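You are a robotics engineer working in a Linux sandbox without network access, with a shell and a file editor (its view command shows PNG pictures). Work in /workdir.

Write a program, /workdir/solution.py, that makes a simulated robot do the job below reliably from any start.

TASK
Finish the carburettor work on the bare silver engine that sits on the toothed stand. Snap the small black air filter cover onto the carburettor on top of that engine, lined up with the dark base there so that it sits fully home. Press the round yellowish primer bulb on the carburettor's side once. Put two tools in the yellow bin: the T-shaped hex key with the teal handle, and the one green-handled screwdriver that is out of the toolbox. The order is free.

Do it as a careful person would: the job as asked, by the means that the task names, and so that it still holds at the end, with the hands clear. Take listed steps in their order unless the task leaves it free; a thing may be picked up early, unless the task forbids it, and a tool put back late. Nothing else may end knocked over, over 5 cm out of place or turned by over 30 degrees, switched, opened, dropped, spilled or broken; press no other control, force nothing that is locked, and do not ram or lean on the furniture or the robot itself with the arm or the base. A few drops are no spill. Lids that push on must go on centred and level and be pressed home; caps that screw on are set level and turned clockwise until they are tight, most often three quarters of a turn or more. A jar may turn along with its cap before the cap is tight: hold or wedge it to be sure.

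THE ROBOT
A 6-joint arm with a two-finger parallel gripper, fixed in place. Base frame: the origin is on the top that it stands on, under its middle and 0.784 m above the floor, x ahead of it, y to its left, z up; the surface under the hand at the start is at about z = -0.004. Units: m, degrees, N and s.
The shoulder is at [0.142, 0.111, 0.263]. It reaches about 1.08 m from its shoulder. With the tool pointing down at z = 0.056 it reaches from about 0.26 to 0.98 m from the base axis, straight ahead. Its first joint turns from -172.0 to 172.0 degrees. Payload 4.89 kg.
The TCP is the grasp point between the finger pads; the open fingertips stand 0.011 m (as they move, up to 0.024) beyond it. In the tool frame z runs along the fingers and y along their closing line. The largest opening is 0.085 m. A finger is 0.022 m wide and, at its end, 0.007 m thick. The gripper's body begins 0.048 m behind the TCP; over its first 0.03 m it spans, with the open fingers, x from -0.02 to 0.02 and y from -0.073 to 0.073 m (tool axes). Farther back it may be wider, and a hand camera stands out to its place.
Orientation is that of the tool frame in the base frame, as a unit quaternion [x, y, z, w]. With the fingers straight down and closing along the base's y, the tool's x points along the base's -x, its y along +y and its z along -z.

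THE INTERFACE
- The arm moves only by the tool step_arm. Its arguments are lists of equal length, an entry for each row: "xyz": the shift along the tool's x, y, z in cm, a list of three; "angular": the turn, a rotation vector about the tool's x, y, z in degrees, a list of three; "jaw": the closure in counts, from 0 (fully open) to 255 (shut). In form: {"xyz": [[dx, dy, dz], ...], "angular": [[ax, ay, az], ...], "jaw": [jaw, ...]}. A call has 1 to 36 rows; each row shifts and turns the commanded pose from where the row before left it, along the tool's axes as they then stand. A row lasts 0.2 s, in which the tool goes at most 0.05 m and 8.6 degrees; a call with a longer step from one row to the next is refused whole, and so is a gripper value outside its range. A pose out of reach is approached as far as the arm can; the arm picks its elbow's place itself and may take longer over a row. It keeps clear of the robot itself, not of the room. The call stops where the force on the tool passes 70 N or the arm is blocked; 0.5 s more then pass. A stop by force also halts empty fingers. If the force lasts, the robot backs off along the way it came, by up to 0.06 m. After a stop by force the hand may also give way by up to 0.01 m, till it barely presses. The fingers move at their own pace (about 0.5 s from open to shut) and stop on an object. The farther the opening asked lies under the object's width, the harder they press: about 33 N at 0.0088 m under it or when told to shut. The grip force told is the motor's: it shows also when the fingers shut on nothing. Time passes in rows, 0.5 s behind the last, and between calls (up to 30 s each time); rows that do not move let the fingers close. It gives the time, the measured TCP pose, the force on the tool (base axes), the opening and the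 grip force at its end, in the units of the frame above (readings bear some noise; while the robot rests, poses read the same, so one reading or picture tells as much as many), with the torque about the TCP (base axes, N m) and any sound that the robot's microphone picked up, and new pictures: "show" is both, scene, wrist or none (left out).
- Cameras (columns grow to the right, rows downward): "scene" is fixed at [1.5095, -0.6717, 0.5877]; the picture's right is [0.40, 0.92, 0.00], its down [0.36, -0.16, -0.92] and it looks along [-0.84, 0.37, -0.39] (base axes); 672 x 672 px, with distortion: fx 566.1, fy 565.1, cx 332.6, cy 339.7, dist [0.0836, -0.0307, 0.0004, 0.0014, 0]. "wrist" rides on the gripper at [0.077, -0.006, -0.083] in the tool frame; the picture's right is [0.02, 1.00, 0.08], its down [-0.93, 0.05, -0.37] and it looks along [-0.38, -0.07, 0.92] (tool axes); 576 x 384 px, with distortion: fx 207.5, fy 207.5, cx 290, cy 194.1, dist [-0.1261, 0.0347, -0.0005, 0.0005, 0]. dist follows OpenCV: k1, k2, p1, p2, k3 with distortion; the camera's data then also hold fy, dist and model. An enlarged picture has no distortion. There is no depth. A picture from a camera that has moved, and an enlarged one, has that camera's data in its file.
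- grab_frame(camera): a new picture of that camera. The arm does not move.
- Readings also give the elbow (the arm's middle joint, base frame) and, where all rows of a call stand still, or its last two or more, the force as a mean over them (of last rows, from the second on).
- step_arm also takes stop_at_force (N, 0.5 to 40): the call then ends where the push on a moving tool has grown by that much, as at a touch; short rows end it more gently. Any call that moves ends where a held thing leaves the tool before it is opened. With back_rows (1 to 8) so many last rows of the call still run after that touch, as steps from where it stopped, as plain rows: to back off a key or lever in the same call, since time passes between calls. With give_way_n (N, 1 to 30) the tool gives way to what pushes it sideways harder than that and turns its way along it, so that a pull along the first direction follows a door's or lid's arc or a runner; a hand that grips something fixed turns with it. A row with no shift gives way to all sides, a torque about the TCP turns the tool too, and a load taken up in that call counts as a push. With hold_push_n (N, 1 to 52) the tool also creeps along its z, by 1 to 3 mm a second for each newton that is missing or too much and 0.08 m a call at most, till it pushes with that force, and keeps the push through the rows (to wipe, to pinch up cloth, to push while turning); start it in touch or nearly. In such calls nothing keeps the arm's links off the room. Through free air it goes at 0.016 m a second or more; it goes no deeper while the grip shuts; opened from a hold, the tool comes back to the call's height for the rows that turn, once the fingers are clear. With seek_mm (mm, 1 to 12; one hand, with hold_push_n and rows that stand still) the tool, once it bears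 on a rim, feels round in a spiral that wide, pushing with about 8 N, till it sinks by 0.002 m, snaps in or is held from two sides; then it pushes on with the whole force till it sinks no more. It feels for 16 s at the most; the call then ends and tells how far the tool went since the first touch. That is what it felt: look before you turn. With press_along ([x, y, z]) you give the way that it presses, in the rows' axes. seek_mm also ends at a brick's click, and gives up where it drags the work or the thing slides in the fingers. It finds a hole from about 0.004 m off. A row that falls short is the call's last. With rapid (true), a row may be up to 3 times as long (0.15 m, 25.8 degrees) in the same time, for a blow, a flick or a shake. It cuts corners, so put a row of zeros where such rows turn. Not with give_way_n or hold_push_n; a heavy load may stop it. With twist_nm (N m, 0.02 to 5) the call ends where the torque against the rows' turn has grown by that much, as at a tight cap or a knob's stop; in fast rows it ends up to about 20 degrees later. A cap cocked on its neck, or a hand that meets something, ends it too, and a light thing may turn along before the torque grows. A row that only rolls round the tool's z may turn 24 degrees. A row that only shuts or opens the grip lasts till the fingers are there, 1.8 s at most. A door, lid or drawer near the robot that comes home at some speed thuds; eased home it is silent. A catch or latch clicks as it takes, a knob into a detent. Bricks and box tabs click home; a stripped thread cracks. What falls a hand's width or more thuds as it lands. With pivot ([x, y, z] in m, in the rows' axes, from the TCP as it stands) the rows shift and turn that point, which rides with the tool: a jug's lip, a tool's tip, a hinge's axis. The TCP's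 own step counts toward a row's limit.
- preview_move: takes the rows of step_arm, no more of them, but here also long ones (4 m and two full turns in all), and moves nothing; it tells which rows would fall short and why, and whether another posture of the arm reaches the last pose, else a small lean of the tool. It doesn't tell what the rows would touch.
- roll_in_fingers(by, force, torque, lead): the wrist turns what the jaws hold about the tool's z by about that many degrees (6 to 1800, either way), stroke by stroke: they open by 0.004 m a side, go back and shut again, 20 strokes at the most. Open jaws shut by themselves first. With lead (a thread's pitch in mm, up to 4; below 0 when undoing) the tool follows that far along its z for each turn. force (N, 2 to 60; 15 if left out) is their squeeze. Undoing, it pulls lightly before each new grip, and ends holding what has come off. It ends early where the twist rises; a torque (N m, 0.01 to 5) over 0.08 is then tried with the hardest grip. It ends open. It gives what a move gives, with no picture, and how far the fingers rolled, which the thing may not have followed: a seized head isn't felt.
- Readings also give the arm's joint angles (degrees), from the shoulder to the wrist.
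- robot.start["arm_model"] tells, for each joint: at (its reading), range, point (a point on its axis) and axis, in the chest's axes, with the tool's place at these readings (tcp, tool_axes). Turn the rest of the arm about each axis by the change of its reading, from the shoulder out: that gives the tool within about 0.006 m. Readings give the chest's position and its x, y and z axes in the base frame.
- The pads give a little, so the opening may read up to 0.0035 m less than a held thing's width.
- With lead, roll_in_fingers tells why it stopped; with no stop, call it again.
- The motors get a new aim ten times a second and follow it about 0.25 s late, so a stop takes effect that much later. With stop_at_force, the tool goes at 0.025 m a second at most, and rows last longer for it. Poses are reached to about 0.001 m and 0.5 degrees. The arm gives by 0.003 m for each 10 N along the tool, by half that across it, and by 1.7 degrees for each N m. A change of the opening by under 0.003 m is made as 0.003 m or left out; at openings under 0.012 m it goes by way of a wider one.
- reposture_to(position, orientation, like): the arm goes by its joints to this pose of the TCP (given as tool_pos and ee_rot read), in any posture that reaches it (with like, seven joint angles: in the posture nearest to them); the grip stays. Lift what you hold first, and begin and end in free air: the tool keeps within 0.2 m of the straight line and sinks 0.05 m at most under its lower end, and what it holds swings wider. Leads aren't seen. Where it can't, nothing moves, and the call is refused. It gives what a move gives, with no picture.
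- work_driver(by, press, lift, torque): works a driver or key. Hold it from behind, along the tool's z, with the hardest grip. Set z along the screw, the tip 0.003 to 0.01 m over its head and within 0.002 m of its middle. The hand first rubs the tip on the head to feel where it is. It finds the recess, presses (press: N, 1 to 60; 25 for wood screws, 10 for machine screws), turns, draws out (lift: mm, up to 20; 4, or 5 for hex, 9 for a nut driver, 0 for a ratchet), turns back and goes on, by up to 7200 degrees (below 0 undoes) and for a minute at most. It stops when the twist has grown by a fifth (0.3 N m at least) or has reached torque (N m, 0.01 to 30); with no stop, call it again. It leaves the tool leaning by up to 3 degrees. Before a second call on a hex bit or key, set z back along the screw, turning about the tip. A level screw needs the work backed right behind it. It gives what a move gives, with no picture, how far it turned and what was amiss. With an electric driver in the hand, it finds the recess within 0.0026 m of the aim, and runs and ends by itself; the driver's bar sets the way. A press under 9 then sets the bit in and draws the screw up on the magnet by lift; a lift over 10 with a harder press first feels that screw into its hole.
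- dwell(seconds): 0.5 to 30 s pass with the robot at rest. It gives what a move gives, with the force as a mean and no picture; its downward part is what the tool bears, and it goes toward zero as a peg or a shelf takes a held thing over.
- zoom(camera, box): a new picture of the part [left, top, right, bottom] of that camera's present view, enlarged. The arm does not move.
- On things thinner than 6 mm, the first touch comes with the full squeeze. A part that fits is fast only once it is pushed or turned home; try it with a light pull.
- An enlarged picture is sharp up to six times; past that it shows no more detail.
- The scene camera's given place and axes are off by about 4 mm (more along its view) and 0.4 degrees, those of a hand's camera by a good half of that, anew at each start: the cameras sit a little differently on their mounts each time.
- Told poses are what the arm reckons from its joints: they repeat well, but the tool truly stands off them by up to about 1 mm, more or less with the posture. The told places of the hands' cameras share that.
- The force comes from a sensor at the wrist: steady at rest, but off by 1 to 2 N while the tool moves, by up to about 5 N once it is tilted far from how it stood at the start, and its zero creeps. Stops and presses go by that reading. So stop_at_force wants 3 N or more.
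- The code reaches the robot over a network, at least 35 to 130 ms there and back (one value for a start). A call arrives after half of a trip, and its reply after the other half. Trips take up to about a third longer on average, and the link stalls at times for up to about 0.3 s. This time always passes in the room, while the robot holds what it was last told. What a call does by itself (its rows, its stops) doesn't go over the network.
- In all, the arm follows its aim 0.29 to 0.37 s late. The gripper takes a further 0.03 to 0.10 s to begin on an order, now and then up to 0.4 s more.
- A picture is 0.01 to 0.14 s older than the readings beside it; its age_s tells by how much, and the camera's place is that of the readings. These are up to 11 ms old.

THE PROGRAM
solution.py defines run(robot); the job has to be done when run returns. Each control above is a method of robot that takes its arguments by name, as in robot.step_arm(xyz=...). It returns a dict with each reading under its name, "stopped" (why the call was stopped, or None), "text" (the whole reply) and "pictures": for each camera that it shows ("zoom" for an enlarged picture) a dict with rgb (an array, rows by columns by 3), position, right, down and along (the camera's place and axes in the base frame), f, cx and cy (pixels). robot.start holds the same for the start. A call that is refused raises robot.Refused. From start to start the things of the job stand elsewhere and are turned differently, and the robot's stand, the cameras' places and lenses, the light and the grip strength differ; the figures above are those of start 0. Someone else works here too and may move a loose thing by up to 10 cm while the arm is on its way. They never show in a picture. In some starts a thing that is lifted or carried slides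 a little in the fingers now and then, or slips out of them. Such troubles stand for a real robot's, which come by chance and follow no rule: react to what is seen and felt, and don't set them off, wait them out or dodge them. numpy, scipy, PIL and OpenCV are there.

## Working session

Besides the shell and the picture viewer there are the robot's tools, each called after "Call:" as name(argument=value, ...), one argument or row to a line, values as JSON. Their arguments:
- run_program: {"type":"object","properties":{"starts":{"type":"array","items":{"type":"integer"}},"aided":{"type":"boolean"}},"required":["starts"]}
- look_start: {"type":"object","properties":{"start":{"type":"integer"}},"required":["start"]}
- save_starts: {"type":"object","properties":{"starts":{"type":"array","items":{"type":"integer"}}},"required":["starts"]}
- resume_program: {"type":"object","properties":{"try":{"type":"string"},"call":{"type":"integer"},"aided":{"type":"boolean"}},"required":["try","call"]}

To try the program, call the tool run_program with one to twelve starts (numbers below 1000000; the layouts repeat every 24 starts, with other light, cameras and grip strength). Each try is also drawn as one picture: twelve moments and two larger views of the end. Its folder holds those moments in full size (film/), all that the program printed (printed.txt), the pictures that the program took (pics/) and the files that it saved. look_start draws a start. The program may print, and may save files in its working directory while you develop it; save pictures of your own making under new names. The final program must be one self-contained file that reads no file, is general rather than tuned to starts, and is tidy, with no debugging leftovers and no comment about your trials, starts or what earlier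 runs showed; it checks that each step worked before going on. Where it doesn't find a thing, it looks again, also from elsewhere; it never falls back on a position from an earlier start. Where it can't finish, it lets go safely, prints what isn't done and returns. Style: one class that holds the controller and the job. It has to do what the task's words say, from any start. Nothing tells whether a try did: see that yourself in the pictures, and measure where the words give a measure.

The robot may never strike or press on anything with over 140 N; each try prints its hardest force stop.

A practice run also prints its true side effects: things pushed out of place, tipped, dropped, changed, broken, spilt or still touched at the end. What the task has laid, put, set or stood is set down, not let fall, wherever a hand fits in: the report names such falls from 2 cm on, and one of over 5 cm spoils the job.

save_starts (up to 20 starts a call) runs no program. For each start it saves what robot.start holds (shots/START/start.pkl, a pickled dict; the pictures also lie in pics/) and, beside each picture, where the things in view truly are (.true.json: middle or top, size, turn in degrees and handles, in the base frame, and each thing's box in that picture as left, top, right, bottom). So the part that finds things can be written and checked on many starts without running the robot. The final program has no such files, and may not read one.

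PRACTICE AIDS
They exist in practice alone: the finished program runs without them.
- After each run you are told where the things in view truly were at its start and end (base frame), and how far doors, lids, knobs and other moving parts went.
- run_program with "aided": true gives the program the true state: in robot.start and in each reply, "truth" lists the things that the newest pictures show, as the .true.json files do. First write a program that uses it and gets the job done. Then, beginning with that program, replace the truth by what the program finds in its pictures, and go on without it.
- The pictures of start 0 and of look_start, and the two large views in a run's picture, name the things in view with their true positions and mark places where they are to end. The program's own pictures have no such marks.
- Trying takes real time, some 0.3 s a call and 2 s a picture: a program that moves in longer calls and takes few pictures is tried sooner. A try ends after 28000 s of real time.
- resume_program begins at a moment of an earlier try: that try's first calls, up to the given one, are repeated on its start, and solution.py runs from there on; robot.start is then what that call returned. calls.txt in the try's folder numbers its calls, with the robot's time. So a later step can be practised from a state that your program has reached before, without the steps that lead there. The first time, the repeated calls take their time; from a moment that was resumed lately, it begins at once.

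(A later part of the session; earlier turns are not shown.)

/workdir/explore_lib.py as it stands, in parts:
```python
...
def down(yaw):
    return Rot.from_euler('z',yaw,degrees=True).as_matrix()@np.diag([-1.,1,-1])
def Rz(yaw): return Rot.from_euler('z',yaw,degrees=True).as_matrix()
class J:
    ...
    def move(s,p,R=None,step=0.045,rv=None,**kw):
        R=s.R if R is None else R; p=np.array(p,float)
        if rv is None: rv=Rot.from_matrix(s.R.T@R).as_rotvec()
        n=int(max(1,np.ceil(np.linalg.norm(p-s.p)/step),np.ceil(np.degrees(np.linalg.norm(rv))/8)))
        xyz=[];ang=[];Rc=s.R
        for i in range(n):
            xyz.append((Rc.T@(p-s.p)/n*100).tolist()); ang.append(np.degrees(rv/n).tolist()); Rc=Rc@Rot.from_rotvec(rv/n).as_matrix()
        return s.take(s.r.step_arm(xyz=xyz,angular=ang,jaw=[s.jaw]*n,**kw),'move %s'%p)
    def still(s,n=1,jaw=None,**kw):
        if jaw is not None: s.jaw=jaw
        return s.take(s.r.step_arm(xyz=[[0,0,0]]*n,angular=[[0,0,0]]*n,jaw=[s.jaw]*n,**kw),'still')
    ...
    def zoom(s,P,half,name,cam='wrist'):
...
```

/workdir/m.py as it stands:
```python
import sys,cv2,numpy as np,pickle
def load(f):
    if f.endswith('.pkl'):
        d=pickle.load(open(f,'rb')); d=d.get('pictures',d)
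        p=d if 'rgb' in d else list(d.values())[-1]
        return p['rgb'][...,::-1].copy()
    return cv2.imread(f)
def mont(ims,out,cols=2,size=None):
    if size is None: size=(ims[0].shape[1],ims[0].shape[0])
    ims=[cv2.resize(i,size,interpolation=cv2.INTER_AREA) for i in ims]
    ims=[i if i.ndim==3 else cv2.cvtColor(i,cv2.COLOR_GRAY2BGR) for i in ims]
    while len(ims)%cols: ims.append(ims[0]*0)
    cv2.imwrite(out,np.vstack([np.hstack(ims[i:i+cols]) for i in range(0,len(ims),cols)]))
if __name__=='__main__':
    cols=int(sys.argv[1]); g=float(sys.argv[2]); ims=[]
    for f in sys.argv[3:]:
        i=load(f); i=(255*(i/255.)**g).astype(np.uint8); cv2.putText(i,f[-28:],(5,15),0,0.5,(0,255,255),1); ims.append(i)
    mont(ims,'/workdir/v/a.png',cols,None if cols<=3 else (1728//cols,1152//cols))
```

Call:
run_program(
  starts=[0],
  aided=true,
)

```text
start 0: the program ran to its end; ended at 22 s after 27 calls; force stops 1, the hardest at 70 N; side effects: filter cover is still touched; picture: runs/005_start0/film.png
truly, at the start (base frame, m): carburettor middle [0.447, -0.259, 0.265], turned 48.0 degrees; primer bulb middle [0.465, -0.22, 0.262], slid to -0.0 (shut 0.0, open 0.006); four millimetre tee hex key middle [0.871, 0.029, 0.004], turned -132.0 degrees; parts bin middle [0.805, -0.599, 0.055], turned -68.0 degrees; short green screwdriver middle [0.485, -0.471, 0.004], turned -172.0 degrees; throttle lever middle [0.432, -0.221, 0.262], turned to -0.0 degrees (shut 0.0, open 60.0); right carburettor screw middle [0.44, -0.23, 0.262], turned 48.0 degrees; left carburettor screw middle [0.447, -0.259, 0.262], turned 48.0 degrees; choke lever middle [0.473, -0.286, 0.274], turned to 0.0 degrees (shut 0.0, open 40.0); intake block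 middle [0.444, -0.244, 0.237], turned 48.0 degrees; spark plug middle [0.396, -0.192, 0.185], turned 48.0 degrees; bare engine middle [0.452, -0.266, 0.201], turned 48.0 degrees; starter cup middle [0.466, -0.275, 0.197], turned to 0.0 degrees (shut 0.0, open 360.0); stop switch wire middle [0.363, -0.313, 0.207]; sprocket engine stand middle [0.453, -0.251, 0.066], turned 83.0 degrees
truly, at the end (base frame, m): carburettor middle [0.446, -0.259, 0.265], turned 48.0 degrees; primer bulb middle [0.464, -0.221, 0.262], slid to -0.0 (shut 0.0, open 0.006); four millimetre tee hex key middle [0.871, 0.029, 0.004], turned -132.0 degrees; parts bin middle [0.805, -0.599, 0.055], turned -68.0 degrees; short green screwdriver middle [0.485, -0.471, 0.004], turned -172.0 degrees; air filter cover middle [0.447, -0.266, 0.3], turned 49.0 degrees; choke lever middle [0.472, -0.287, 0.274], turned to 0.0 degrees (shut 0.0, open 40.0); right carburettor screw middle [0.44, -0.23, 0.262], turned 48.0 degrees; throttle lever middle [0.431, -0.221, 0.262], turned to -0.0 degrees (shut 0.0, open 60.0); intake block middle [0.444, -0.244, 0.237], turned 48.0 degrees; starter cup middle [0.466, -0.275, 0.197], turned to 0.0 degrees (shut 0.0, open 360.0); bare engine middle [0.452, -0.266, 0.201], turned 48.0 degrees; stop switch wire middle [0.363, -0.313, 0.207]; spark plug middle [0.396, -0.192, 0.185], turned 48.0 degrees; sprocket engine stand middle [0.453, -0.251, 0.066], turned 83.0 degrees; oily cotton rag middle [0.669, -0.22, 0.01]
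truly, parts that move: primer bulb slides from 0 (shut) to 6 (open) mm: -0 at the start, -0 to -0 on the way, -0 at the end; throttle lever turns from 0 (shut) to 60 (open) degrees: -0 at the start, -0 to -0 on the way, -0 at the end; choke lever turns from 0 (shut) to 40 (open) degrees: 0 at the start, 0 to 0 on the way, 0 at the end; starter cup turns from 0 (shut) to 360 (open) degrees: 0 at the start, 0 to 0 on the way, 0 at the end
till [ 0.2666 -0.3857  0.0394] F [-0.3, 0.3, 3.2] T [0.02, -0.13, 0.02] w 0.036 32.7 stopped in row 1: the force on the tool passed its limit at 70 N (the readings are from after the stop); the commanded pose is now the measured one ['mean force: [-0.55, 2.54, 9.81]', 'stops so far: 1, the hardest at 70 N', 'stopped in row 1: the force on the tool passed its limit at 70 N (the readings are from after the stop); the commanded pose is now the measured one']
    carburettor [0.447, -0.259, 0.265] 48.0 0 [0.247, 0.284] None
    air filter cover [0.276, -0.387, 0.009] 84.0 0 [-0.004, 0.023] None
    carburettor [0.447, -0.259, 0.265] 48.0 0 [0.247, 0.284] None
    air filter cover [0.276, -0.387, 0.009] 84.0 0 [-0.004, 0.023] None
move [ 0.2661 -0.385   0.096 ] [ 0.2661 -0.3848  0.0967] F [0.1, 0.5, -0.9] T [-0.07, 0.01, -0.01] w 0.036 32.9 None ['stops so far: 1, the hardest at 70 N']
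move [ 0.2661 -0.385   0.376 ] [ 0.2662 -0.3839  0.3763] F [0.1, 0.3, -0.6] T [-0.02, 0.01, -0.01] w 0.036 32.9 None ['stops so far: 1, the hardest at 70 N']
    carburettor [0.447, -0.259, 0.265] 48.0 0 [0.247, 0.284] None
    air filter cover [0.276, -0.385, 0.346] 84.0 0 [0.332, 0.36] None
    carburettor [0.447, -0.259, 0.265] 48.0 0 [0.247, 0.284] None
    air filter cover [0.276, -0.385, 0.346] 84.0 0 [0.332, 0.36] None
move [ 0.4399 -0.2584  0.384 ] [ 0.4412 -0.2592  0.3833] F [-0.1, 0.1, -0.3] T [0.0, -0.01, 0.0] w 0.036 32.6 None ['stops so far: 1, the hardest at 70 N']
move [ 0.4399 -0.2584  0.339 ] [ 0.4387 -0.2584  0.3387] F [0.1, 0.7, -0.1] T [-0.09, 0.01, 0.02] w 0.036 32.7 None ['stops so far: 1, the hardest at 70 N']
    carburettor [0.447, -0.259, 0.265] 48.0 0 [0.247, 0.284] None
    air filter cover [0.446, -0.265, 0.308] 49.0 0 [0.294, 0.322] None
    carburettor [0.447, -0.259, 0.265] 48.0 0 [0.247, 0.284] None
    air filter cover [0.446, -0.265, 0.308] 49.0 0 [0.294, 0.322] None
move [ 0.4399 -0.2584  0.304 ] [ 0.4396 -0.2592  0.3307] F [-0.4, -0.2, 2.0] T [0.03, -0.04, 0.01] w 0.036 32.3 stopped in row 7: the force on the tool changed by as much as was asked; the commanded pose now lies on the row's line, as far along as the tool got ['stops so far: 1, the hardest at 70 N', "stopped in row 7: the force on the tool changed by as much as was asked; the commanded pose now lies on the row's line, as far along as the tool got"]
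    carburettor [0.446, -0.259, 0.265] 48.0 0 [0.247, 0.284] None
    air filter cover [0.447, -0.266, 0.3] 49.0 0 [0.287, 0.314] None
```

```bash
cd /workdir/runs/005_start0; head -18 printed.txt | cut -c1-260; python3 - <<'E'
import sys;sys.path.insert(0,'/workdir')
from m import *
ims=[(255*(load(f'a{i}.pkl')/255.)**.6).astype(np.uint8) for i in (1,2,4,6,8,7)]
mont(ims,'/workdir/v/a.png',3,(560,560))
E
```

```text
move [ 0.2661 -0.385   0.416 ] [ 0.2654 -0.3851  0.4155] F [0.4, 0.5, -0.2] T [-0.06, 0.07, -0.01] w 0.0552 0.1 None []
still [ 0.2659 -0.3847  0.4157] F [0.6, 0.5, -0.2] T [-0.06, 0.08, -0.01] w 0.0552 0.1 None ['mean force: [0.58, 0.61, -0.18]']
still [ 0.2659 -0.3847  0.4157] F [0.7, 0.6, -0.2] T [-0.08, 0.09, 0.0] w 0.0552 0.1 None ['mean force: [0.61, 0.61, -0.18]']
still [ 0.2659 -0.3847  0.4157] F [0.6, 0.7, -0.2] T [-0.08, 0.08, 0.0] w 0.0552 0.0 None ['mean force: [0.58, 0.61, -0.17]']
move [ 0.2661 -0.385   0.096 ] [ 0.2653 -0.384   0.0954] F [0.0, 0.1, 0.4] T [-0.02, -0.02, 0.02] w 0.0552 0.1 None []
move [ 0.2661 -0.385   0.056 ] [ 0.2662 -0.3849  0.0566] F [-0.7, -0.2, 0.4] T [0.03, -0.11, 0.01] w 0.0552 0.0 None []
    carburettor [0.447, -0.259, 0.265] 48.0 0 [0.247, 0.284] None
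    air filter cover [0.276, -0.386, 0.009] 84.0 0 [-0.004, 0.023] None
move [ 0.2661 -0.385   0.016 ] [ 0.2661 -0.3852  0.0294] F [0.0, 0.3, 1.4] T [0.02, -0.03, 0.01] w 0.0555 0.2 stopped in row 9: the force on the tool changed by as much as was asked; the commanded pose now lies on the row's line, as far along as the tool got [
still [ 0.2661 -0.3852  0.0294] F [-0.3, 0.3, 1.1] T [0.03, -0.06, 0.02] w 0.0555 0.7 None ['mean force: [-0.03, 0.34, 1.15]']
still [ 0.2661 -0.3852  0.0294] F [0.0, 0.5, 1.2] T [0.02, -0.02, 0.01] w 0.0555 0.3 None ['mean force: [-0.08, 0.53, 0.97]']
    carburettor [0.447, -0.259, 0.265] 48.0 0 [0.247, 0.284] None
    air filter cover [0.276, -0.386, 0.009] 84.0 0 [-0.004, 0.023] None
move [ 0.2661 -0.3852  0.0334] [ 0.2661 -0.3849  0.0338] F [0.3, 0.3, -0.3] T [-0.03, 0.02, 0.0] w 0.0552 0.0 None []
still [ 0.2666 -0.3857  0.0394] F [-0.3, 0.3, 3.2] T [0.02, -0.13, 0.02] w 0.036 32.7 stopped in row 1: the force on the tool passed its limit at 70 N (the readings are from after the stop); the commanded pose is now the measured one ['mean force: [-0.55, 2.54
    carburettor [0.447, -0.259, 0.265] 48.0 0 [0.247, 0.284] None
    air filter cover [0.276, -0.387, 0.009] 84.0 0 [-0.004, 0.023] None
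    carburettor [0.447, -0.259, 0.265] 48.0 0 [0.247, 0.284] None
```

View /workdir/v/a.png

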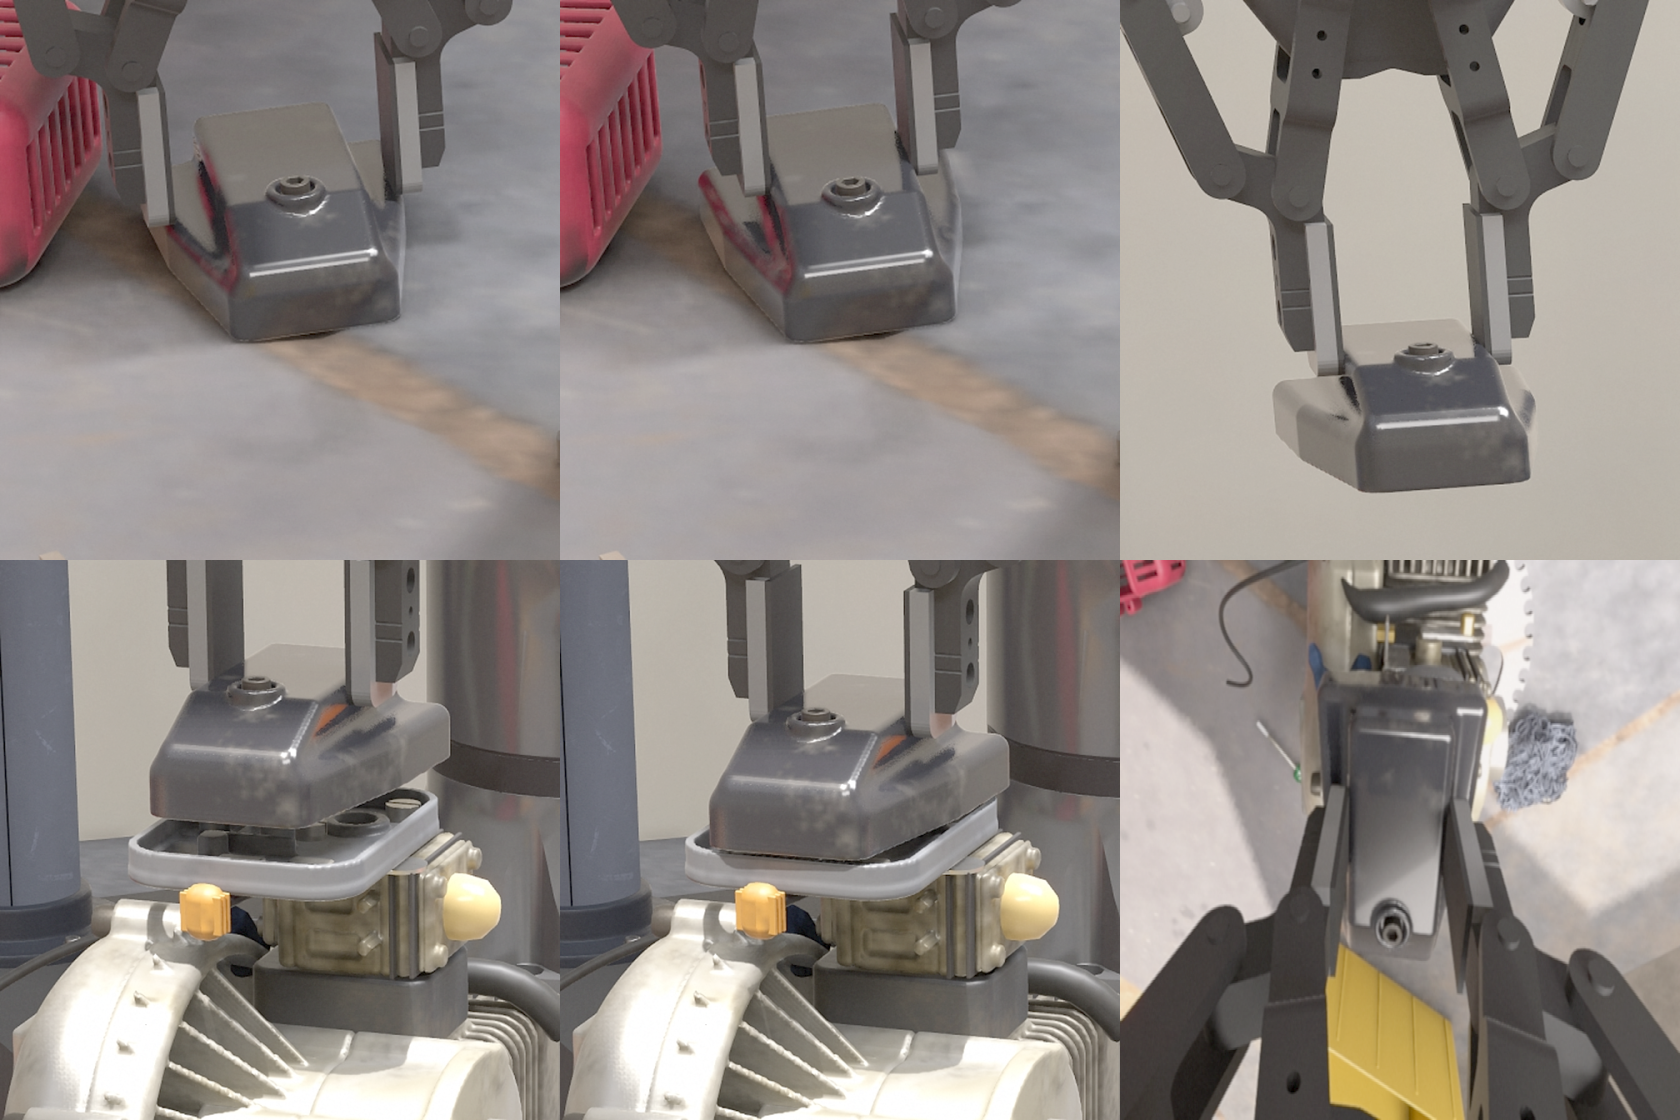

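```bash
cd /workdir; cat explore_lib.py > solution.py; cat >> solution.py <<'E'
def run(robot):
    j=J(robot,255)
    B=np.array([0.447,-0.259,0.284])+Rz(48.3)@[-0.0043,-0.0043,0]
    for i,f in enumerate((5,12,25,48)):
        j.still(8,hold_push_n=f)
        j.zoom(B,0.07,f'a{i}','scene')
    j.still(8,hold_push_n=45,seek_mm=8)
    j.zoom(B,0.07,f'a4','scene')
    j.move(j.p+[0,0,0.03],step=0.002,stop_at_force=40)
    j.zoom(B,0.07,f'a5','scene')
E
```

```text
(no output)
```

Call:
resume_program(
  try="005_start0",
  call=27,
  aided=true,
)

```text
start 0: the program ran to its end; ended at 44 s after 14 calls; force stops 1, the hardest at 70 N; side effects: filter cover is still touched; picture: runs/006_start0/film.png
truly, at the start (base frame, m): carburettor middle [0.447, -0.259, 0.265], turned 48.0 degrees; primer bulb middle [0.465, -0.22, 0.262], slid to -0.0 (shut 0.0, open 0.006); four millimetre tee hex key middle [0.871, 0.029, 0.004], turned -132.0 degrees; parts bin middle [0.805, -0.599, 0.055], turned -68.0 degrees; short green screwdriver middle [0.485, -0.471, 0.004], turned -172.0 degrees; throttle lever middle [0.432, -0.221, 0.262], turned to -0.0 degrees (shut 0.0, open 60.0); right carburettor screw middle [0.44, -0.23, 0.262], turned 48.0 degrees; left carburettor screw middle [0.447, -0.259, 0.262], turned 48.0 degrees; choke lever middle [0.473, -0.286, 0.274], turned to 0.0 degrees (shut 0.0, open 40.0); intake block middle [0.444, -0.244, 0.237], turned 48.0 degrees; spark plug middle [0.396, -0.192, 0.185], turned 48.0 degrees; bare engine middle [0.452, -0.266, 0.201], turned 48.0 degrees; starter cup middle [0.466, -0.275, 0.197], turned to 0.0 degrees (shut 0.0, open 360.0); stop switch wire middle [0.363, -0.313, 0.207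]; sprocket engine stand middle [0.453, -0.251, 0.066], turned 83.0 degrees
truly, at the end (base frame, m): carburettor middle [0.447, -0.26, 0.265], turned 47.0 degrees; primer bulb middle [0.465, -0.222, 0.262], slid to -0.0 (shut 0.0, open 0.006); four millimetre tee hex key middle [0.871, 0.029, 0.004], turned -132.0 degrees; parts bin middle [0.805, -0.599, 0.055], turned -68.0 degrees; short green screwdriver middle [0.485, -0.471, 0.004], turned -172.0 degrees; air filter cover middle [0.446, -0.266, 0.33], turned 47.0 degrees; left carburettor screw middle [0.446, -0.258, 0.262], turned 47.0 degrees; choke lever middle [0.471, -0.287, 0.274], turned to 0.0 degrees (shut 0.0, open 40.0); right carburettor screw middle [0.44, -0.23, 0.262], turned 47.0 degrees; throttle lever middle [0.432, -0.221, 0.262], turned to -0.0 degrees (shut 0.0, open 60.0); intake block middle [0.444, -0.244, 0.237], turned 47.0 degrees; starter cup middle [0.466, -0.275, 0.197], turned to 0.0 degrees (shut 0.0, open 360.0); bare engine middle [0.452, -0.266, 0.201], turned 48.0 degrees; stop switch wire middle [0.363, -0.313, 0.207]; spark plug middle [0.396, -0.192, 0.185], turned 48.0 degrees; sprocket engine stand middle [0.453, -0.251, 0.066], turned 83.0 degrees
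truly, parts that move: primer bulb slides from 0 (shut) to 6 (open) mm: -0 at the start, -0 to -0 on the way, -0 at the end; throttle lever turns from 0 (shut) to 60 (open) degrees: -0 at the start, -0 to -0 on the way, -0 at the end; choke lever turns from 0 (shut) to 40 (open) degrees: 0 at the start, 0 to 0 on the way, 0 at the end; starter cup turns from 0 (shut) to 360 (open) degrees: 0 at the start, 0 to 0 on the way, 0 at the end
still [ 0.4392 -0.2591  0.3306] F [-0.1, -0.1, 3.3] T [0.07, 0.01, 0.0] w 0.036 33.2 None ['mean force: [-0.23, 0.12, 4.24]', 'stops so far: 1, the hardest at 70 N']
    carburettor [0.446, -0.259, 0.265] 48.0 0 [0.247, 0.284] None
    air filter cover [0.446, -0.266, 0.3] 49.0 0 [0.287, 0.314] None
still [ 0.4396 -0.2595  0.3303] F [-1.1, 1.0, 12.3] T [0.04, -0.05, 0.01] w 0.036 33.0 None ['mean force: [-0.78, 0.62, 10.97]', 'stops so far: 1, the hardest at 70 N']
    carburettor [0.446, -0.259, 0.265] 48.0 0 [0.246, 0.284] None
    air filter cover [0.447, -0.266, 0.3] 49.0 0 [0.286, 0.314] None
still [ 0.4394 -0.2592  0.3294] F [-3.4, 3.0, 24.9] T [0.16, 0.02, 0.03] w 0.036 32.3 None ['mean force: [-2.88, 2.71, 22.92]', 'heard: snap', 'stops so far: 1, the hardest at 70 N']
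    carburettor [0.446, -0.259, 0.265] 48.0 0 [0.246, 0.284] None
    air filter cover [0.447, -0.266, 0.299] 49.0 0 [0.285, 0.313] None
still [ 0.4394 -0.2594  0.3292] F [-4.5, 2.3, 46.4] T [0.17, 0.01, 0.07] w 0.036 32.5 None ['mean force: [-4.7, 2.86, 44.57]', 'stops so far: 1, the hardest at 70 N']
    carburettor [0.447, -0.26, 0.265] 47.0 0 [0.246, 0.284] None
    air filter cover [0.447, -0.266, 0.299] 48.0 0 [0.285, 0.313] None
still [ 0.4382 -0.258   0.3294] F [0.4, -0.5, 2.3] T [-0.02, -0.02, -0.01] w 0.036 32.7 stopped in row 8: it sank and bears again, or is held from two sides; the commanded pose is now the measured one ['mean force: [0.19, -0.04, 12.02]', 'the tool went since the first touch: [-0.0013, 0.0015, 0.0003]', 'stops so far: 1, the hardest at 70 N', 'stopped in row 8: it sank and bears again, or is held from two sides; the commanded pose is now the measured one']
    carburettor [0.446, -0.259, 0.265] 46.0 0 [0.246, 0.284] None
    air filter cover [0.446, -0.265, 0.299] 47.0 0 [0.285, 0.313] None
move [ 0.4382 -0.258   0.3594] [ 0.4386 -0.2589  0.3597] F [0.0, 0.4, -0.1] T [-0.01, -0.01, -0.01] w 0.036 32.6 None ['heard: pop', 'stops so far: 1, the hardest at 70 N']
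    carburettor [0.447, -0.26, 0.265] 47.0 0 [0.247, 0.284] None
    air filter cover [0.446, -0.266, 0.33] 47.0 0 [0.316, 0.343] None
```

```bash
cd /workdir; cat runs/005_start0/calls.txt | tr '\n' ';'; cat explore_lib.py > solution.py; cat >> solution.py <<'E'
def run(robot):
    j=J(robot,255)
    B=np.array([0.447,-0.259,0.284])+Rz(48.3)@[-0.0043,-0.0043,0]
    T=B+Rz(48.3)@[0,-0.010,0]
    j.move(T+[0,0,0.10],down(-130))
    j.move(T+[0,0,0.10],down(48.3-270)); print(j.last['joint angles'])
    j.still()
    j.move(T+[0,0,0.055],down(48.3-270)); j.still()
    j.zoom(B,0.07,'a0','scene')
    j.move(T+[0,0,0.02],step=0.002,stop_at_force=6)
    j.zoom(B,0.07,'a1','scene')
    for i,f in enumerate((12,25,48)):
        j.still(8,hold_push_n=f)
        j.zoom(B,0.07,f'a{i+2}','scene')
    j.move(j.p+[0,0,0.03],step=0.002,stop_at_force=40)
    j.zoom(B,0.07,f'a5','scene')
E
```

```text
1 0.1 s grab_frame;2 2.3 s step_arm;3 3.1 s step_arm;4 4.0 s step_arm;5 4.8 s step_arm;6 7.0 s step_arm;7 7.9 s step_arm;8 7.9 s grab_frame;9 8.0 s zoom;10 10.4 s step_arm;11 11.3 s step_arm;12 12.1 s step_arm;13 12.2 s zoom;14 13.0 s step_arm;15 14.2 s step_arm;16 14.2 s zoom;17 14.3 s zoom;18 15.4 s step_arm;19 17.4 s step_arm;20 17.5 s zoom;21 17.5 s zoom;22 19.2 s step_arm;23 20.0 s step_arm;24 20.1 s zoom;25 20.2 s zoom;26 22.2 s step_arm;27 22.3 s zoom;
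```

Call:
resume_program(
  try="005_start0",
  call=22,
  aided=true,
)

```text
start 0: the program ran to its end; ended at 41 s after 18 calls; force stops 1, the hardest at 70 N; side effects: filter cover is still touched; picture: runs/007_start0/film.png
truly, at the start (base frame, m): carburettor middle [0.447, -0.259, 0.265], turned 48.0 degrees; primer bulb middle [0.465, -0.22, 0.262], slid to -0.0 (shut 0.0, open 0.006); four millimetre tee hex key middle [0.871, 0.029, 0.004], turned -132.0 degrees; parts bin middle [0.805, -0.599, 0.055], turned -68.0 degrees; short green screwdriver middle [0.485, -0.471, 0.004], turned -172.0 degrees; throttle lever middle [0.432, -0.221, 0.262], turned to -0.0 degrees (shut 0.0, open 60.0); right carburettor screw middle [0.44, -0.23, 0.262], turned 48.0 degrees; left carburettor screw middle [0.447, -0.259, 0.262], turned 48.0 degrees; choke lever middle [0.473, -0.286, 0.274], turned to 0.0 degrees (shut 0.0, open 40.0); intake block middle [0.444, -0.244, 0.237], turned 48.0 degrees; spark plug middle [0.396, -0.192, 0.185], turned 48.0 degrees; bare engine middle [0.452, -0.266, 0.201], turned 48.0 degrees; starter cup middle [0.466, -0.275, 0.197], turned to 0.0 degrees (shut 0.0, open 360.0); stop switch wire middle [0.363, -0.313, 0.207]; sprocket engine stand middle [0.453, -0.251, 0.066], turned 83.0 degrees
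truly, at the end (base frame, m): carburettor middle [0.448, -0.259, 0.265], turned 49.0 degrees; primer bulb middle [0.465, -0.221, 0.262], slid to -0.0 (shut 0.0, open 0.006); four millimetre tee hex key middle [0.871, 0.029, 0.004], turned -132.0 degrees; parts bin middle [0.805, -0.599, 0.055], turned -68.0 degrees; short green screwdriver middle [0.485, -0.471, 0.004], turned -172.0 degrees; air filter cover middle [0.448, -0.266, 0.308], turned -132.0 degrees; choke lever middle [0.474, -0.286, 0.274], turned to 0.0 degrees (shut 0.0, open 40.0); left carburettor screw middle [0.447, -0.259, 0.262], turned 49.0 degrees; right carburettor screw middle [0.44, -0.23, 0.262], turned 49.0 degrees; intake block middle [0.444, -0.244, 0.237], turned 49.0 degrees; starter cup middle [0.466, -0.275, 0.197], turned to 0.0 degrees (shut 0.0, open 360.0); bare engine middle [0.452, -0.266, 0.201], turned 48.0 degrees; stop switch wire middle [0.363, -0.313, 0.207]; sprocket engine stand middle [0.453, -0.251, 0.066], turned 83.0 degrees; oily cotton rag middle [0.669, -0.22, 0.01]; slotted cylinder cover middle [0.215, -0.485, 0.022], turned 62.0 degrees
truly, parts that move: primer bulb slides from 0 (shut) to 6 (open) mm: -0 at the start, -0 to -0 on the way, -0 at the end; throttle lever turns from 0 (shut) to 60 (open) degrees: -0 at the start, -0 to -0 on the way, -0 at the end; choke lever turns from 0 (shut) to 40 (open) degrees: 0 at the start, 0 to 0 on the way, 0 at the end; starter cup turns from 0 (shut) to 360 (open) degrees: 0 at the start, 0 to 0 on the way, 0 at the end
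, -3.7, 0.0, 102.7, 99.1, 90.0, 170.5]
still [ 0.4545 -0.2717  0.3838] F [-0.5, -0.2, -0.5] T [0.04, -0.08, 0.03] w 0.036 32.2 None ['mean force: [-0.41, -0.06, -0.54]', 'stops so far: 1, the hardest at 70 N']
move [ 0.4548 -0.2717  0.339 ] [ 0.4548 -0.272   0.3396] F [0.4, 0.0, 0.4] T [0.02, 0.05, 0.0] w 0.036 32.3 None ['stops so far: 1, the hardest at 70 N']
still [ 0.4548 -0.2719  0.3397] F [0.5, -0.1, 0.2] T [0.03, 0.07, 0.01] w 0.036 33.0 None ['mean force: [0.28, -0.03, 0.19]', 'stops so far: 1, the hardest at 70 N']
    carburettor [0.447, -0.259, 0.265] 48.0 0 [0.247, 0.284] None
    air filter cover [0.448, -0.266, 0.309] -132.0 0 [0.296, 0.323] None
move [ 0.4548 -0.2717  0.304 ] [ 0.4554 -0.2721  0.3307] F [0.0, 0.1, 1.0] T [0.03, -0.01, 0.01] w 0.036 33.3 stopped in row 7: the force on the tool changed by as much as was asked; the commanded pose now lies on the row's line, as far along as the tool got ['stops so far: 1, the hardest at 70 N', "stopped in row 7: the force on the tool changed by as much as was asked; the commanded pose now lies on the row's line, as far along as the tool got"]
    carburettor [0.448, -0.26, 0.265] 49.0 0 [0.247, 0.284] None
    air filter cover [0.448, -0.266, 0.3] -132.0 0 [0.287, 0.314] None
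still [ 0.4557 -0.2725  0.3305] F [-0.5, 0.9, 12.0] T [0.17, 0.07, 0.01] w 0.036 32.7 None ['mean force: [-0.53, 0.74, 10.89]', 'stops so far: 1, the hardest at 70 N']
    carburettor [0.448, -0.26, 0.265] 49.0 0 [0.246, 0.284] None
    air filter cover [0.449, -0.267, 0.3] -132.0 0 [0.287, 0.314] None
still [ 0.4558 -0.2728  0.3294] F [-3.3, 0.6, 24.3] T [0.35, 0.19, 0.02] w 0.036 32.8 None ['mean force: [-2.12, 0.93, 22.67]', 'heard: snap', 'stops so far: 1, the hardest at 70 N']
    carburettor [0.448, -0.26, 0.265] 49.0 1 [0.246, 0.284] None
    air filter cover [0.449, -0.267, 0.299] -132.0 1 [0.285, 0.313] None
still [ 0.456  -0.2733  0.329 ] F [-3.7, 2.0, 47.2] T [0.48, 0.21, 0.01] w 0.036 33.0 None ['mean force: [-3.04, 1.89, 44.63]', 'stops so far: 1, the hardest at 70 N']
    carburettor [0.448, -0.26, 0.265] 49.0 1 [0.245, 0.284] None
    air filter cover [0.449, -0.267, 0.299] -132.0 1 [0.285, 0.313] None
move [ 0.456  -0.2733  0.359 ] [ 0.4553 -0.2723  0.3387] F [-0.1, 0.0, -0.6] T [0.03, -0.03, -0.01] w 0.036 32.6 None ['heard: pop', 'stops so far: 1, the hardest at 70 N']
    carburettor [0.448, -0.259, 0.265] 49.0 0 [0.247, 0.284] None
    air filter cover [0.448, -0.266, 0.308] -132.0 0 [0.295, 0.322] None
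```

```bash
cd /workdir; cat >> explore_lib.py <<'E'
def quiet(j):
    def take(r,tag=None):
        j.last=r; j.p=np.array(r['tool_pos']); j.R=Rot.from_quat(r['ee_rot']).as_matrix(); return r
    j.take=take
def exact(j,p,R):
    j.move(p,R); j.still(); 
    if np.linalg.norm(j.p-p)>0.0004: j.move(p,R); j.still()
def rel(j):
    r=j.r.zoom(camera='wrist',box=[0,0,576,384]); T={t['name']:t for t in r['truth']}
    c,k=T['carburettor'],T['air filter cover']
    return c,k,Rz(-c['yaw'])@(np.array(k['centre'])-c['centre'])*1000,k['yaw']-c['yaw']
E
cat explore_lib.py > solution.py; cat >> solution.py <<'E'
def run(robot):
    j=J(robot,255); quiet(j)
    c,k,_,_=rel(j)
    for dx,dy,da in [(0,0,90),(0,0,20),(0,0,10),(0,0,5),(2,0,0),(4,0,0),(-2,0,0),(-4,0,0),(0,2,0),(0,4,0),(0,-2,0),(0,-4,0),(0,0,0)]:
        y=c['yaw']; B=np.array(c['centre'][:2]+[0.284])+Rz(y)@[-0.0043+dx/1000,-0.0043+dy/1000,0]
        T=B+Rz(y+da)@[0,0.010,0]; R=down(y+da-90)
        exact(j,T+[0,0,0.056],R)
        j.move(T+[0,0,0.02],step=0.002,stop_at_force=5); z0=j.p[2]
        r=j.still(10,hold_push_n=35); z1=j.p[2]; f=r['contact_force']
        c,k,d,a=rel(j)
        r2=j.move(j.p+[0,0,0.035],step=0.004)
        j.still()
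        print((dx,dy,da),'z',z0,z1,r.get('heard'),r2.get('heard'),'F',f,r['wrist_torque'],'rel',d,a,k['tilt'],'carb',c['centre'],c['yaw'])
        c,k,_,_=rel(j)
    j.move([0.55,-0.3,0.5],down(0))
    v=np.array([0.9,-0.4,0.1]);v/=np.linalg.norm(v); yv=np.cross([0,0,1],v); yv/=np.linalg.norm(yv)
    j.move([0.75,-0.38,0.55],np.array([np.cross(yv,v),yv,v]).T)
    j.zoom(j.p+v*0.04,0.06,'u','scene')
E
```

```text
(no output)
```

Call:
resume_program(
  try="005_start0",
  call=22,
  aided=true,
)

```text
start 0: the program ran to its end; ended at 177 s after 132 calls; force stops 0; side effects: filter cover tipped; filter cover is still touched; picture: runs/008_start0/film.png
truly, at the start (base frame, m): carburettor middle [0.447, -0.259, 0.265], turned 48.0 degrees; primer bulb middle [0.465, -0.22, 0.262], slid to -0.0 (shut 0.0, open 0.006); four millimetre tee hex key middle [0.871, 0.029, 0.004], turned -132.0 degrees; parts bin middle [0.805, -0.599, 0.055], turned -68.0 degrees; short green screwdriver middle [0.485, -0.471, 0.004], turned -172.0 degrees; throttle lever middle [0.432, -0.221, 0.262], turned to -0.0 degrees (shut 0.0, open 60.0); right carburettor screw middle [0.44, -0.23, 0.262], turned 48.0 degrees; left carburettor screw middle [0.447, -0.259, 0.262], turned 48.0 degrees; choke lever middle [0.473, -0.286, 0.274], turned to 0.0 degrees (shut 0.0, open 40.0); intake block middle [0.444, -0.244, 0.237], turned 48.0 degrees; spark plug middle [0.396, -0.192, 0.185], turned 48.0 degrees; bare engine middle [0.452, -0.266, 0.201], turned 48.0 degrees; starter cup middle [0.466, -0.275, 0.197], turned to 0.0 degrees (shut 0.0, open 360.0); stop switch wire middle [0.363, -0.313, 0.207]; sprocket engine stand middle [0.453, -0.251,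 0.066], turned 83.0 degrees
truly, at the end (base frame, m): carburettor middle [0.446, -0.258, 0.265], turned 47.0 degrees; primer bulb middle [0.464, -0.22, 0.262], slid to -0.0 (shut 0.0, open 0.006); four millimetre tee hex key middle [0.871, 0.029, 0.004], turned -132.0 degrees; parts bin middle [0.805, -0.599, 0.055], turned -68.0 degrees; short green screwdriver middle [0.485, -0.471, 0.004], turned -172.0 degrees; air filter cover middle [0.777, -0.393, 0.562], turned 66.0 degrees; choke lever middle [0.47, -0.286, 0.274], turned to 0.0 degrees (shut 0.0, open 40.0)
truly, parts that move: primer bulb slides from 0 (shut) to 6 (open) mm: -0 at the start, -0 to -0 on the way, -0 at the end; throttle lever turns from 0 (shut) to 60 (open) degrees: -0 at the start, -0 to -0 on the way, -0 at the end; choke lever turns from 0 (shut) to 40 (open) degrees: 0 at the start, 0 to 0 on the way, 0 at the end; starter cup turns from 0 (shut) to 360 (open) degrees: 0 at the start, 0 to 0 on the way, 0 at the end
(0, 0, 90) z 0.3305 0.3293 snap pop F [-4.3, 1.0, 33.3] [0.46, 0.21, 0.07] rel [-4.4589 -4.0148 34.    ] 91.0 1 carb [0.447, -0.26, 0.265] 48.0
(0, 0, 20) z 0.3308 0.3295 snap pop F [-4.4, 2.1, 33.1] [0.23, 0.05, 0.04] rel [-5.202  -4.6839 34.    ] 20.0 0 carb [0.447, -0.259, 0.265] 48.0
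(0, 0, 10) z 0.3308 0.3293 snap pop F [-4.6, 4.3, 33.8] [0.26, 0.1, 0.04] rel [-5.1195 -4.774  34.    ] 11.0 0 carb [0.446, -0.259, 0.265] 47.0
(0, 0, 5) z 0.3306 0.3293 snap pop F [-2.9, 1.9, 35.6] [0.22, 0.08, 0.05] rel [-4.3881 -4.092  34.    ] 5.0 0 carb [0.445, -0.259, 0.265] 47.0
(2, 0, 0) z 0.3307 0.3295 snap pop F [-6.4, -0.6, 33.8] [0.13, 0.18, 0.05] rel [-3.7061 -4.8233 34.    ] 0.0 0 carb [0.445, -0.259, 0.265] 47.0
(4, 0, 0) z 0.3275 0.3271 None None F [-1.8, 2.2, 33.8] [-0.03, 0.2, 0.0] rel [-0.8794 -4.9221 32.    ] 0.0 0 carb [0.446, -0.257, 0.265] 47.0
(-2, 0, 0) z 0.3307 0.3293 snap pop F [2.4, 2.3, 33.4] [0.27, -0.01, 0.0] rel [-4.3881 -4.092  34.    ] 0.0 1 carb [0.446, -0.258, 0.265] 47.0
(-4, 0, 0) z 0.3281 0.3273 None None F [-5.9, 1.4, 33.0] [0.25, -0.02, 0.2] rel [-9.3102 -3.2126 32.    ] 0.0 1 carb [0.446, -0.258, 0.265] 47.0
(0, 2, 0) z 0.3272 0.3271 None None F [-2.4, 4.4, 33.9] [0.06, -0.1, 0.04] rel [-3.6074 -1.9966 32.    ] -1.0 0 carb [0.446, -0.259, 0.265] 47.0
(0, 4, 0) z 0.3271 0.3272 None None F [-5.0, 5.7, 34.2] [0.1, 0.04, 0.05] rel [-4.9714 -0.5339 32.    ] 0.0 0 carb [0.446, -0.259, 0.265] 47.0
(0, -2, 0) z 0.3308 0.3296 snap pop F [-4.6, 4.3, 35.2] [0.22, 0.1, 0.07] rel [-5.1195 -4.774  34.    ] -1.0 1 carb [0.447, -0.26, 0.265] 47.0
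(0, -4, 0) z 0.3273 0.3271 None None F [-4.3, 2.7, 34.6] [0.19, 0.25, 0.06] rel [-4.4868 -6.9187 32.    ] 0.0 1 carb [0.447, -0.26, 0.265] 47.0
(0, 0, 0) z 0.3307 0.3293 snap pop F [-3.9, 2.6, 36.3] [0.18, 0.07, 0.04] rel [-4.3881 -4.092  34.    ] 0.0 0 carb [0.446, -0.259, 0.265] 47.0
    carburettor [0.446, -0.258, 0.265] 47.0 0 [0.247, 0.284] None
    air filter cover [0.777, -0.393, 0.562] 66.0 95 [0.52, 0.604] None
```

```bash
cd /workdir; cat explore_lib.py > solution.py; cat >> solution.py <<'E'
def run(robot):
    j=J(robot,255); quiet(j)
    T={t['name']:t for t in robot.start['truth']}
    c=T['carburettor']; y=c['yaw']; b=np.array(T['primer bulb']['centre']); ax=Rz(y)@[1,0,0]
    R=down(y+180); P=b+ax*0.025+[0,0,0.016]
    j.move([P[0],P[1],0.45],down(-70)); j.move(P+[0,0,0.1],R); exact(j,P+[0,0,0.05],R); exact(j,P,R)
    for i in range(20):
        r=j.take(robot.step_arm(xyz=[[-0.1,0,0],[0,0,0],[0,0,0]],angular=[[0,0,0]]*3,jaw=[255]*3,show='wrist' if i>4 else 'none'))
        T={t['name']:t for t in r.get('truth',[])}
        print(i,round((j.p-b)@ax,4),Rz(-y)@r['mean force'],r.get('heard'),T.get('primer bulb',{}).get('now'),T.get('bare engine',{}).get('centre'),T.get('carburettor',{}).get('centre'),T.get('carburettor',{}).get('yaw'))
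    j.zoom(b,0.06,'b','scene')
    r=j.move(P,R); print(r.get('heard'))
    j.move(P+[0,0,0.15],R)
    if abs(y-48)>0.5: return
    K=np.array([0.276,-0.386,-0.004]); R=down(-6)
    j.move(K+[0,0,0.42],R)
    for yy,jaw in [(0.025,135),(0.010,135),(-0.005,135),(-0.015,135),(0.025,120),(0.01,120),(-0.005,120),(0.01,105),(0.01,75),(0.01,255)]:
        G=K+Rz(84)@[0,yy,0]; j.jaw=jaw
        exact(j,G+[0,0,0.06],R)
        r=j.move(G+[0,0,0.01],R,step=0.002,stop_at_force=4); print(yy,jaw,r['width'],j.p[2]+0.004,r['contact_force'])
        j.move(G+[0,0,0.06],R)
    for jaw in (0,40,80,120,160,200,255):
        j.jaw=jaw; exact(j,np.array([0.36,-0.55,0.05]),R)
        r=j.move([0.36,-0.55,0.0],R,step=0.002,stop_at_force=4); print('table',jaw,r['width'],j.p[2]+0.004,r['contact_force']); j.move([0.36,-0.55,0.05],R)
E
cat > rel.py <<'E'
import json,numpy as np,sys
from explore_lib import Rz
for s in map(int,sys.argv[1:]):
    T={}
    for c in('scene','wrist'):
        for t in json.load(open(f'shots/{s}/pics/000_{c}.true.json'))['things']: T[t['name']]=t
    c=T['carburettor']; f=lambda p:np.round(Rz(-c['yaw'])@(np.array(p)-c['centre']),3)
    print(s,c['centre'],c['yaw'],'wire',f(T['stop switch wire']['corners'][1]) if 'stop switch wire' in T else None,*[(n[-6:],f(T[n]['centre'])[:2].tolist()) for n in('four millimetre tee hex key','short green screwdriver','parts bin')])
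E
python3 rel.py $(seq 0 23)
```

```text
0 [0.447, -0.259, 0.265] 48.0 wire [-0.144 -0.025 -0.106] ('ex key', [0.498, -0.122]) ('driver', [-0.132, -0.17]) ('ts bin', [-0.013, -0.494])
1 [0.466, -0.179, 0.261] 61.0 wire [-0.143 -0.026 -0.106] ('ex key', [0.43, -0.133]) ('driver', [0.161, -0.354]) ('ts bin', [-0.075, -0.402])
2 [0.516, -0.13, 0.269] 62.0 wire [-0.144 -0.025 -0.106] ('ex key', [0.32, -0.105]) ('driver', [0.122, -0.451]) ('ts bin', [-0.189, -0.512])
3 [0.79, -0.301, 0.261] -84.0 wire [-0.144 -0.024 -0.106] ('ex key', [0.406, -0.075]) ('driver', [0.155, -0.305]) ('ts bin', [-0.079, -0.493])
4 [0.459, -0.17, 0.261] 60.0 wire [-0.145 -0.023 -0.105] ('ex key', [0.484, -0.1]) ('driver', [0.013, -0.384]) ('ts bin', [-0.174, -0.483])
5 [0.693, -0.217, 0.26] -85.0 wire None ('ex key', [0.506, -0.143]) ('driver', [0.083, -0.17]) ('ts bin', [0.123, -0.408])
6 [0.437, -0.269, 0.26] 50.0 wire [-0.144 -0.024 -0.105] ('ex key', [0.521, -0.055]) ('driver', [-0.129, -0.174]) ('ts bin', [0.016, -0.506])
7 [0.472, -0.214, 0.266] 56.0 wire [-0.145 -0.023 -0.106] ('ex key', [0.347, 0.001]) ('driver', [0.245, -0.311]) ('ts bin', [-0.23, -0.471])
8 [0.647, -0.116, 0.261] -83.0 wire [-0.145 -0.025 -0.106] ('ex key', [0.55, -0.023]) ('driver', [0.302, -0.21]) ('ts bin', [0.079, -0.379])
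9 [0.52, -0.189, 0.266] 57.0 wire [-0.145 -0.024 -0.106] ('ex key', [0.545, 0.031]) ('driver', [0.309, -0.223]) ('ts bin', [-0.046, -0.386])
10 [0.419, -0.61, 0.268] -122.0 wire None ('ex key', [0.512, 0.031]) ('driver', [0.017, -0.268]) ('ts bin', [0.095, -0.354])
11 [0.522, -0.199, 0.261] 58.0 wire [-0.144 -0.025 -0.106] ('ex key', [0.463, -0.054]) ('driver', [0.159, -0.363]) ('ts bin', [-0.068, -0.475])
12 [0.849, -0.231, 0.261] -78.0 wire [-0.144 -0.025 -0.106] ('ex key', [0.437, -0.187]) ('driver', [0.217, -0.202]) ('ts bin', [-0.061, -0.542])
13 [0.863, 0.365, 0.264] -37.0 wire None ('ex key', [0.424, -0.229]) ('driver', [0.153, -0.412]) ('ts bin', [-0.03, -0.538])
14 [0.491, -0.226, 0.26] 58.0 wire [-0.144 -0.024 -0.106] ('ex key', [0.276, -0.043]) ('driver', [0.236, -0.25]) ('ts bin', [-0.007, -0.355])
15 [0.883, -0.198, 0.268] -74.0 wire None ('ex key', [0.422, -0.195]) ('driver', [0.217, -0.28]) ('ts bin', [-0.034, -0.498])
16 [0.427, -0.193, 0.263] 55.0 wire [-0.144 -0.024 -0.105] ('ex key', [0.291, 0.153]) ('driver', [0.292, -0.076]) ('ts bin', [-0.012, -0.31])
17 [0.853, -0.359, 0.267] -82.0 wire [-0.144 -0.024 -0.106] ('ex key', [0.343, -0.115]) ('driver', [0.157, -0.339]) ('ts bin', [-0.235, -0.481])
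18 [0.35, -0.81, 0.262] -130.0 wire None ('ex key', [0.432, -0.051]) ('driver', [0.071, -0.208]) ('ts bin', [-0.208, -0.501])
19 [0.842, -0.295, 0.266] -82.0 wire None ('ex key', [0.38, -0.166]) ('driver', [0.221, -0.364]) ('ts bin', [-0.062, -0.525])
20 [0.851, -0.231, 0.269] -75.0 wire [-0.145 -0.025 -0.105] ('ex key', [0.338, -0.229]) ('driver', [0.03, -0.154]) ('ts bin', [0.058, -0.413])
21 [0.478, -0.271, 0.269] 48.0 wire [-0.144 -0.026 -0.105] ('ex key', [0.372, -0.055]) ('driver', [0.08, -0.197]) ('ts bin', [-0.152, -0.501])
22 [0.482, -0.22, 0.268] 54.0 wire None ('ex key', [0.351, -0.063]) ('driver', [0.236, -0.317]) ('ts bin', [-0.17, -0.574])
23 [0.111, -0.767, 0.268] 94.0 wire None ('ex key', [0.498, -0.112]) ('driver', [0.26, -0.287]) ('ts bin', [-0.105, -0.53])
```

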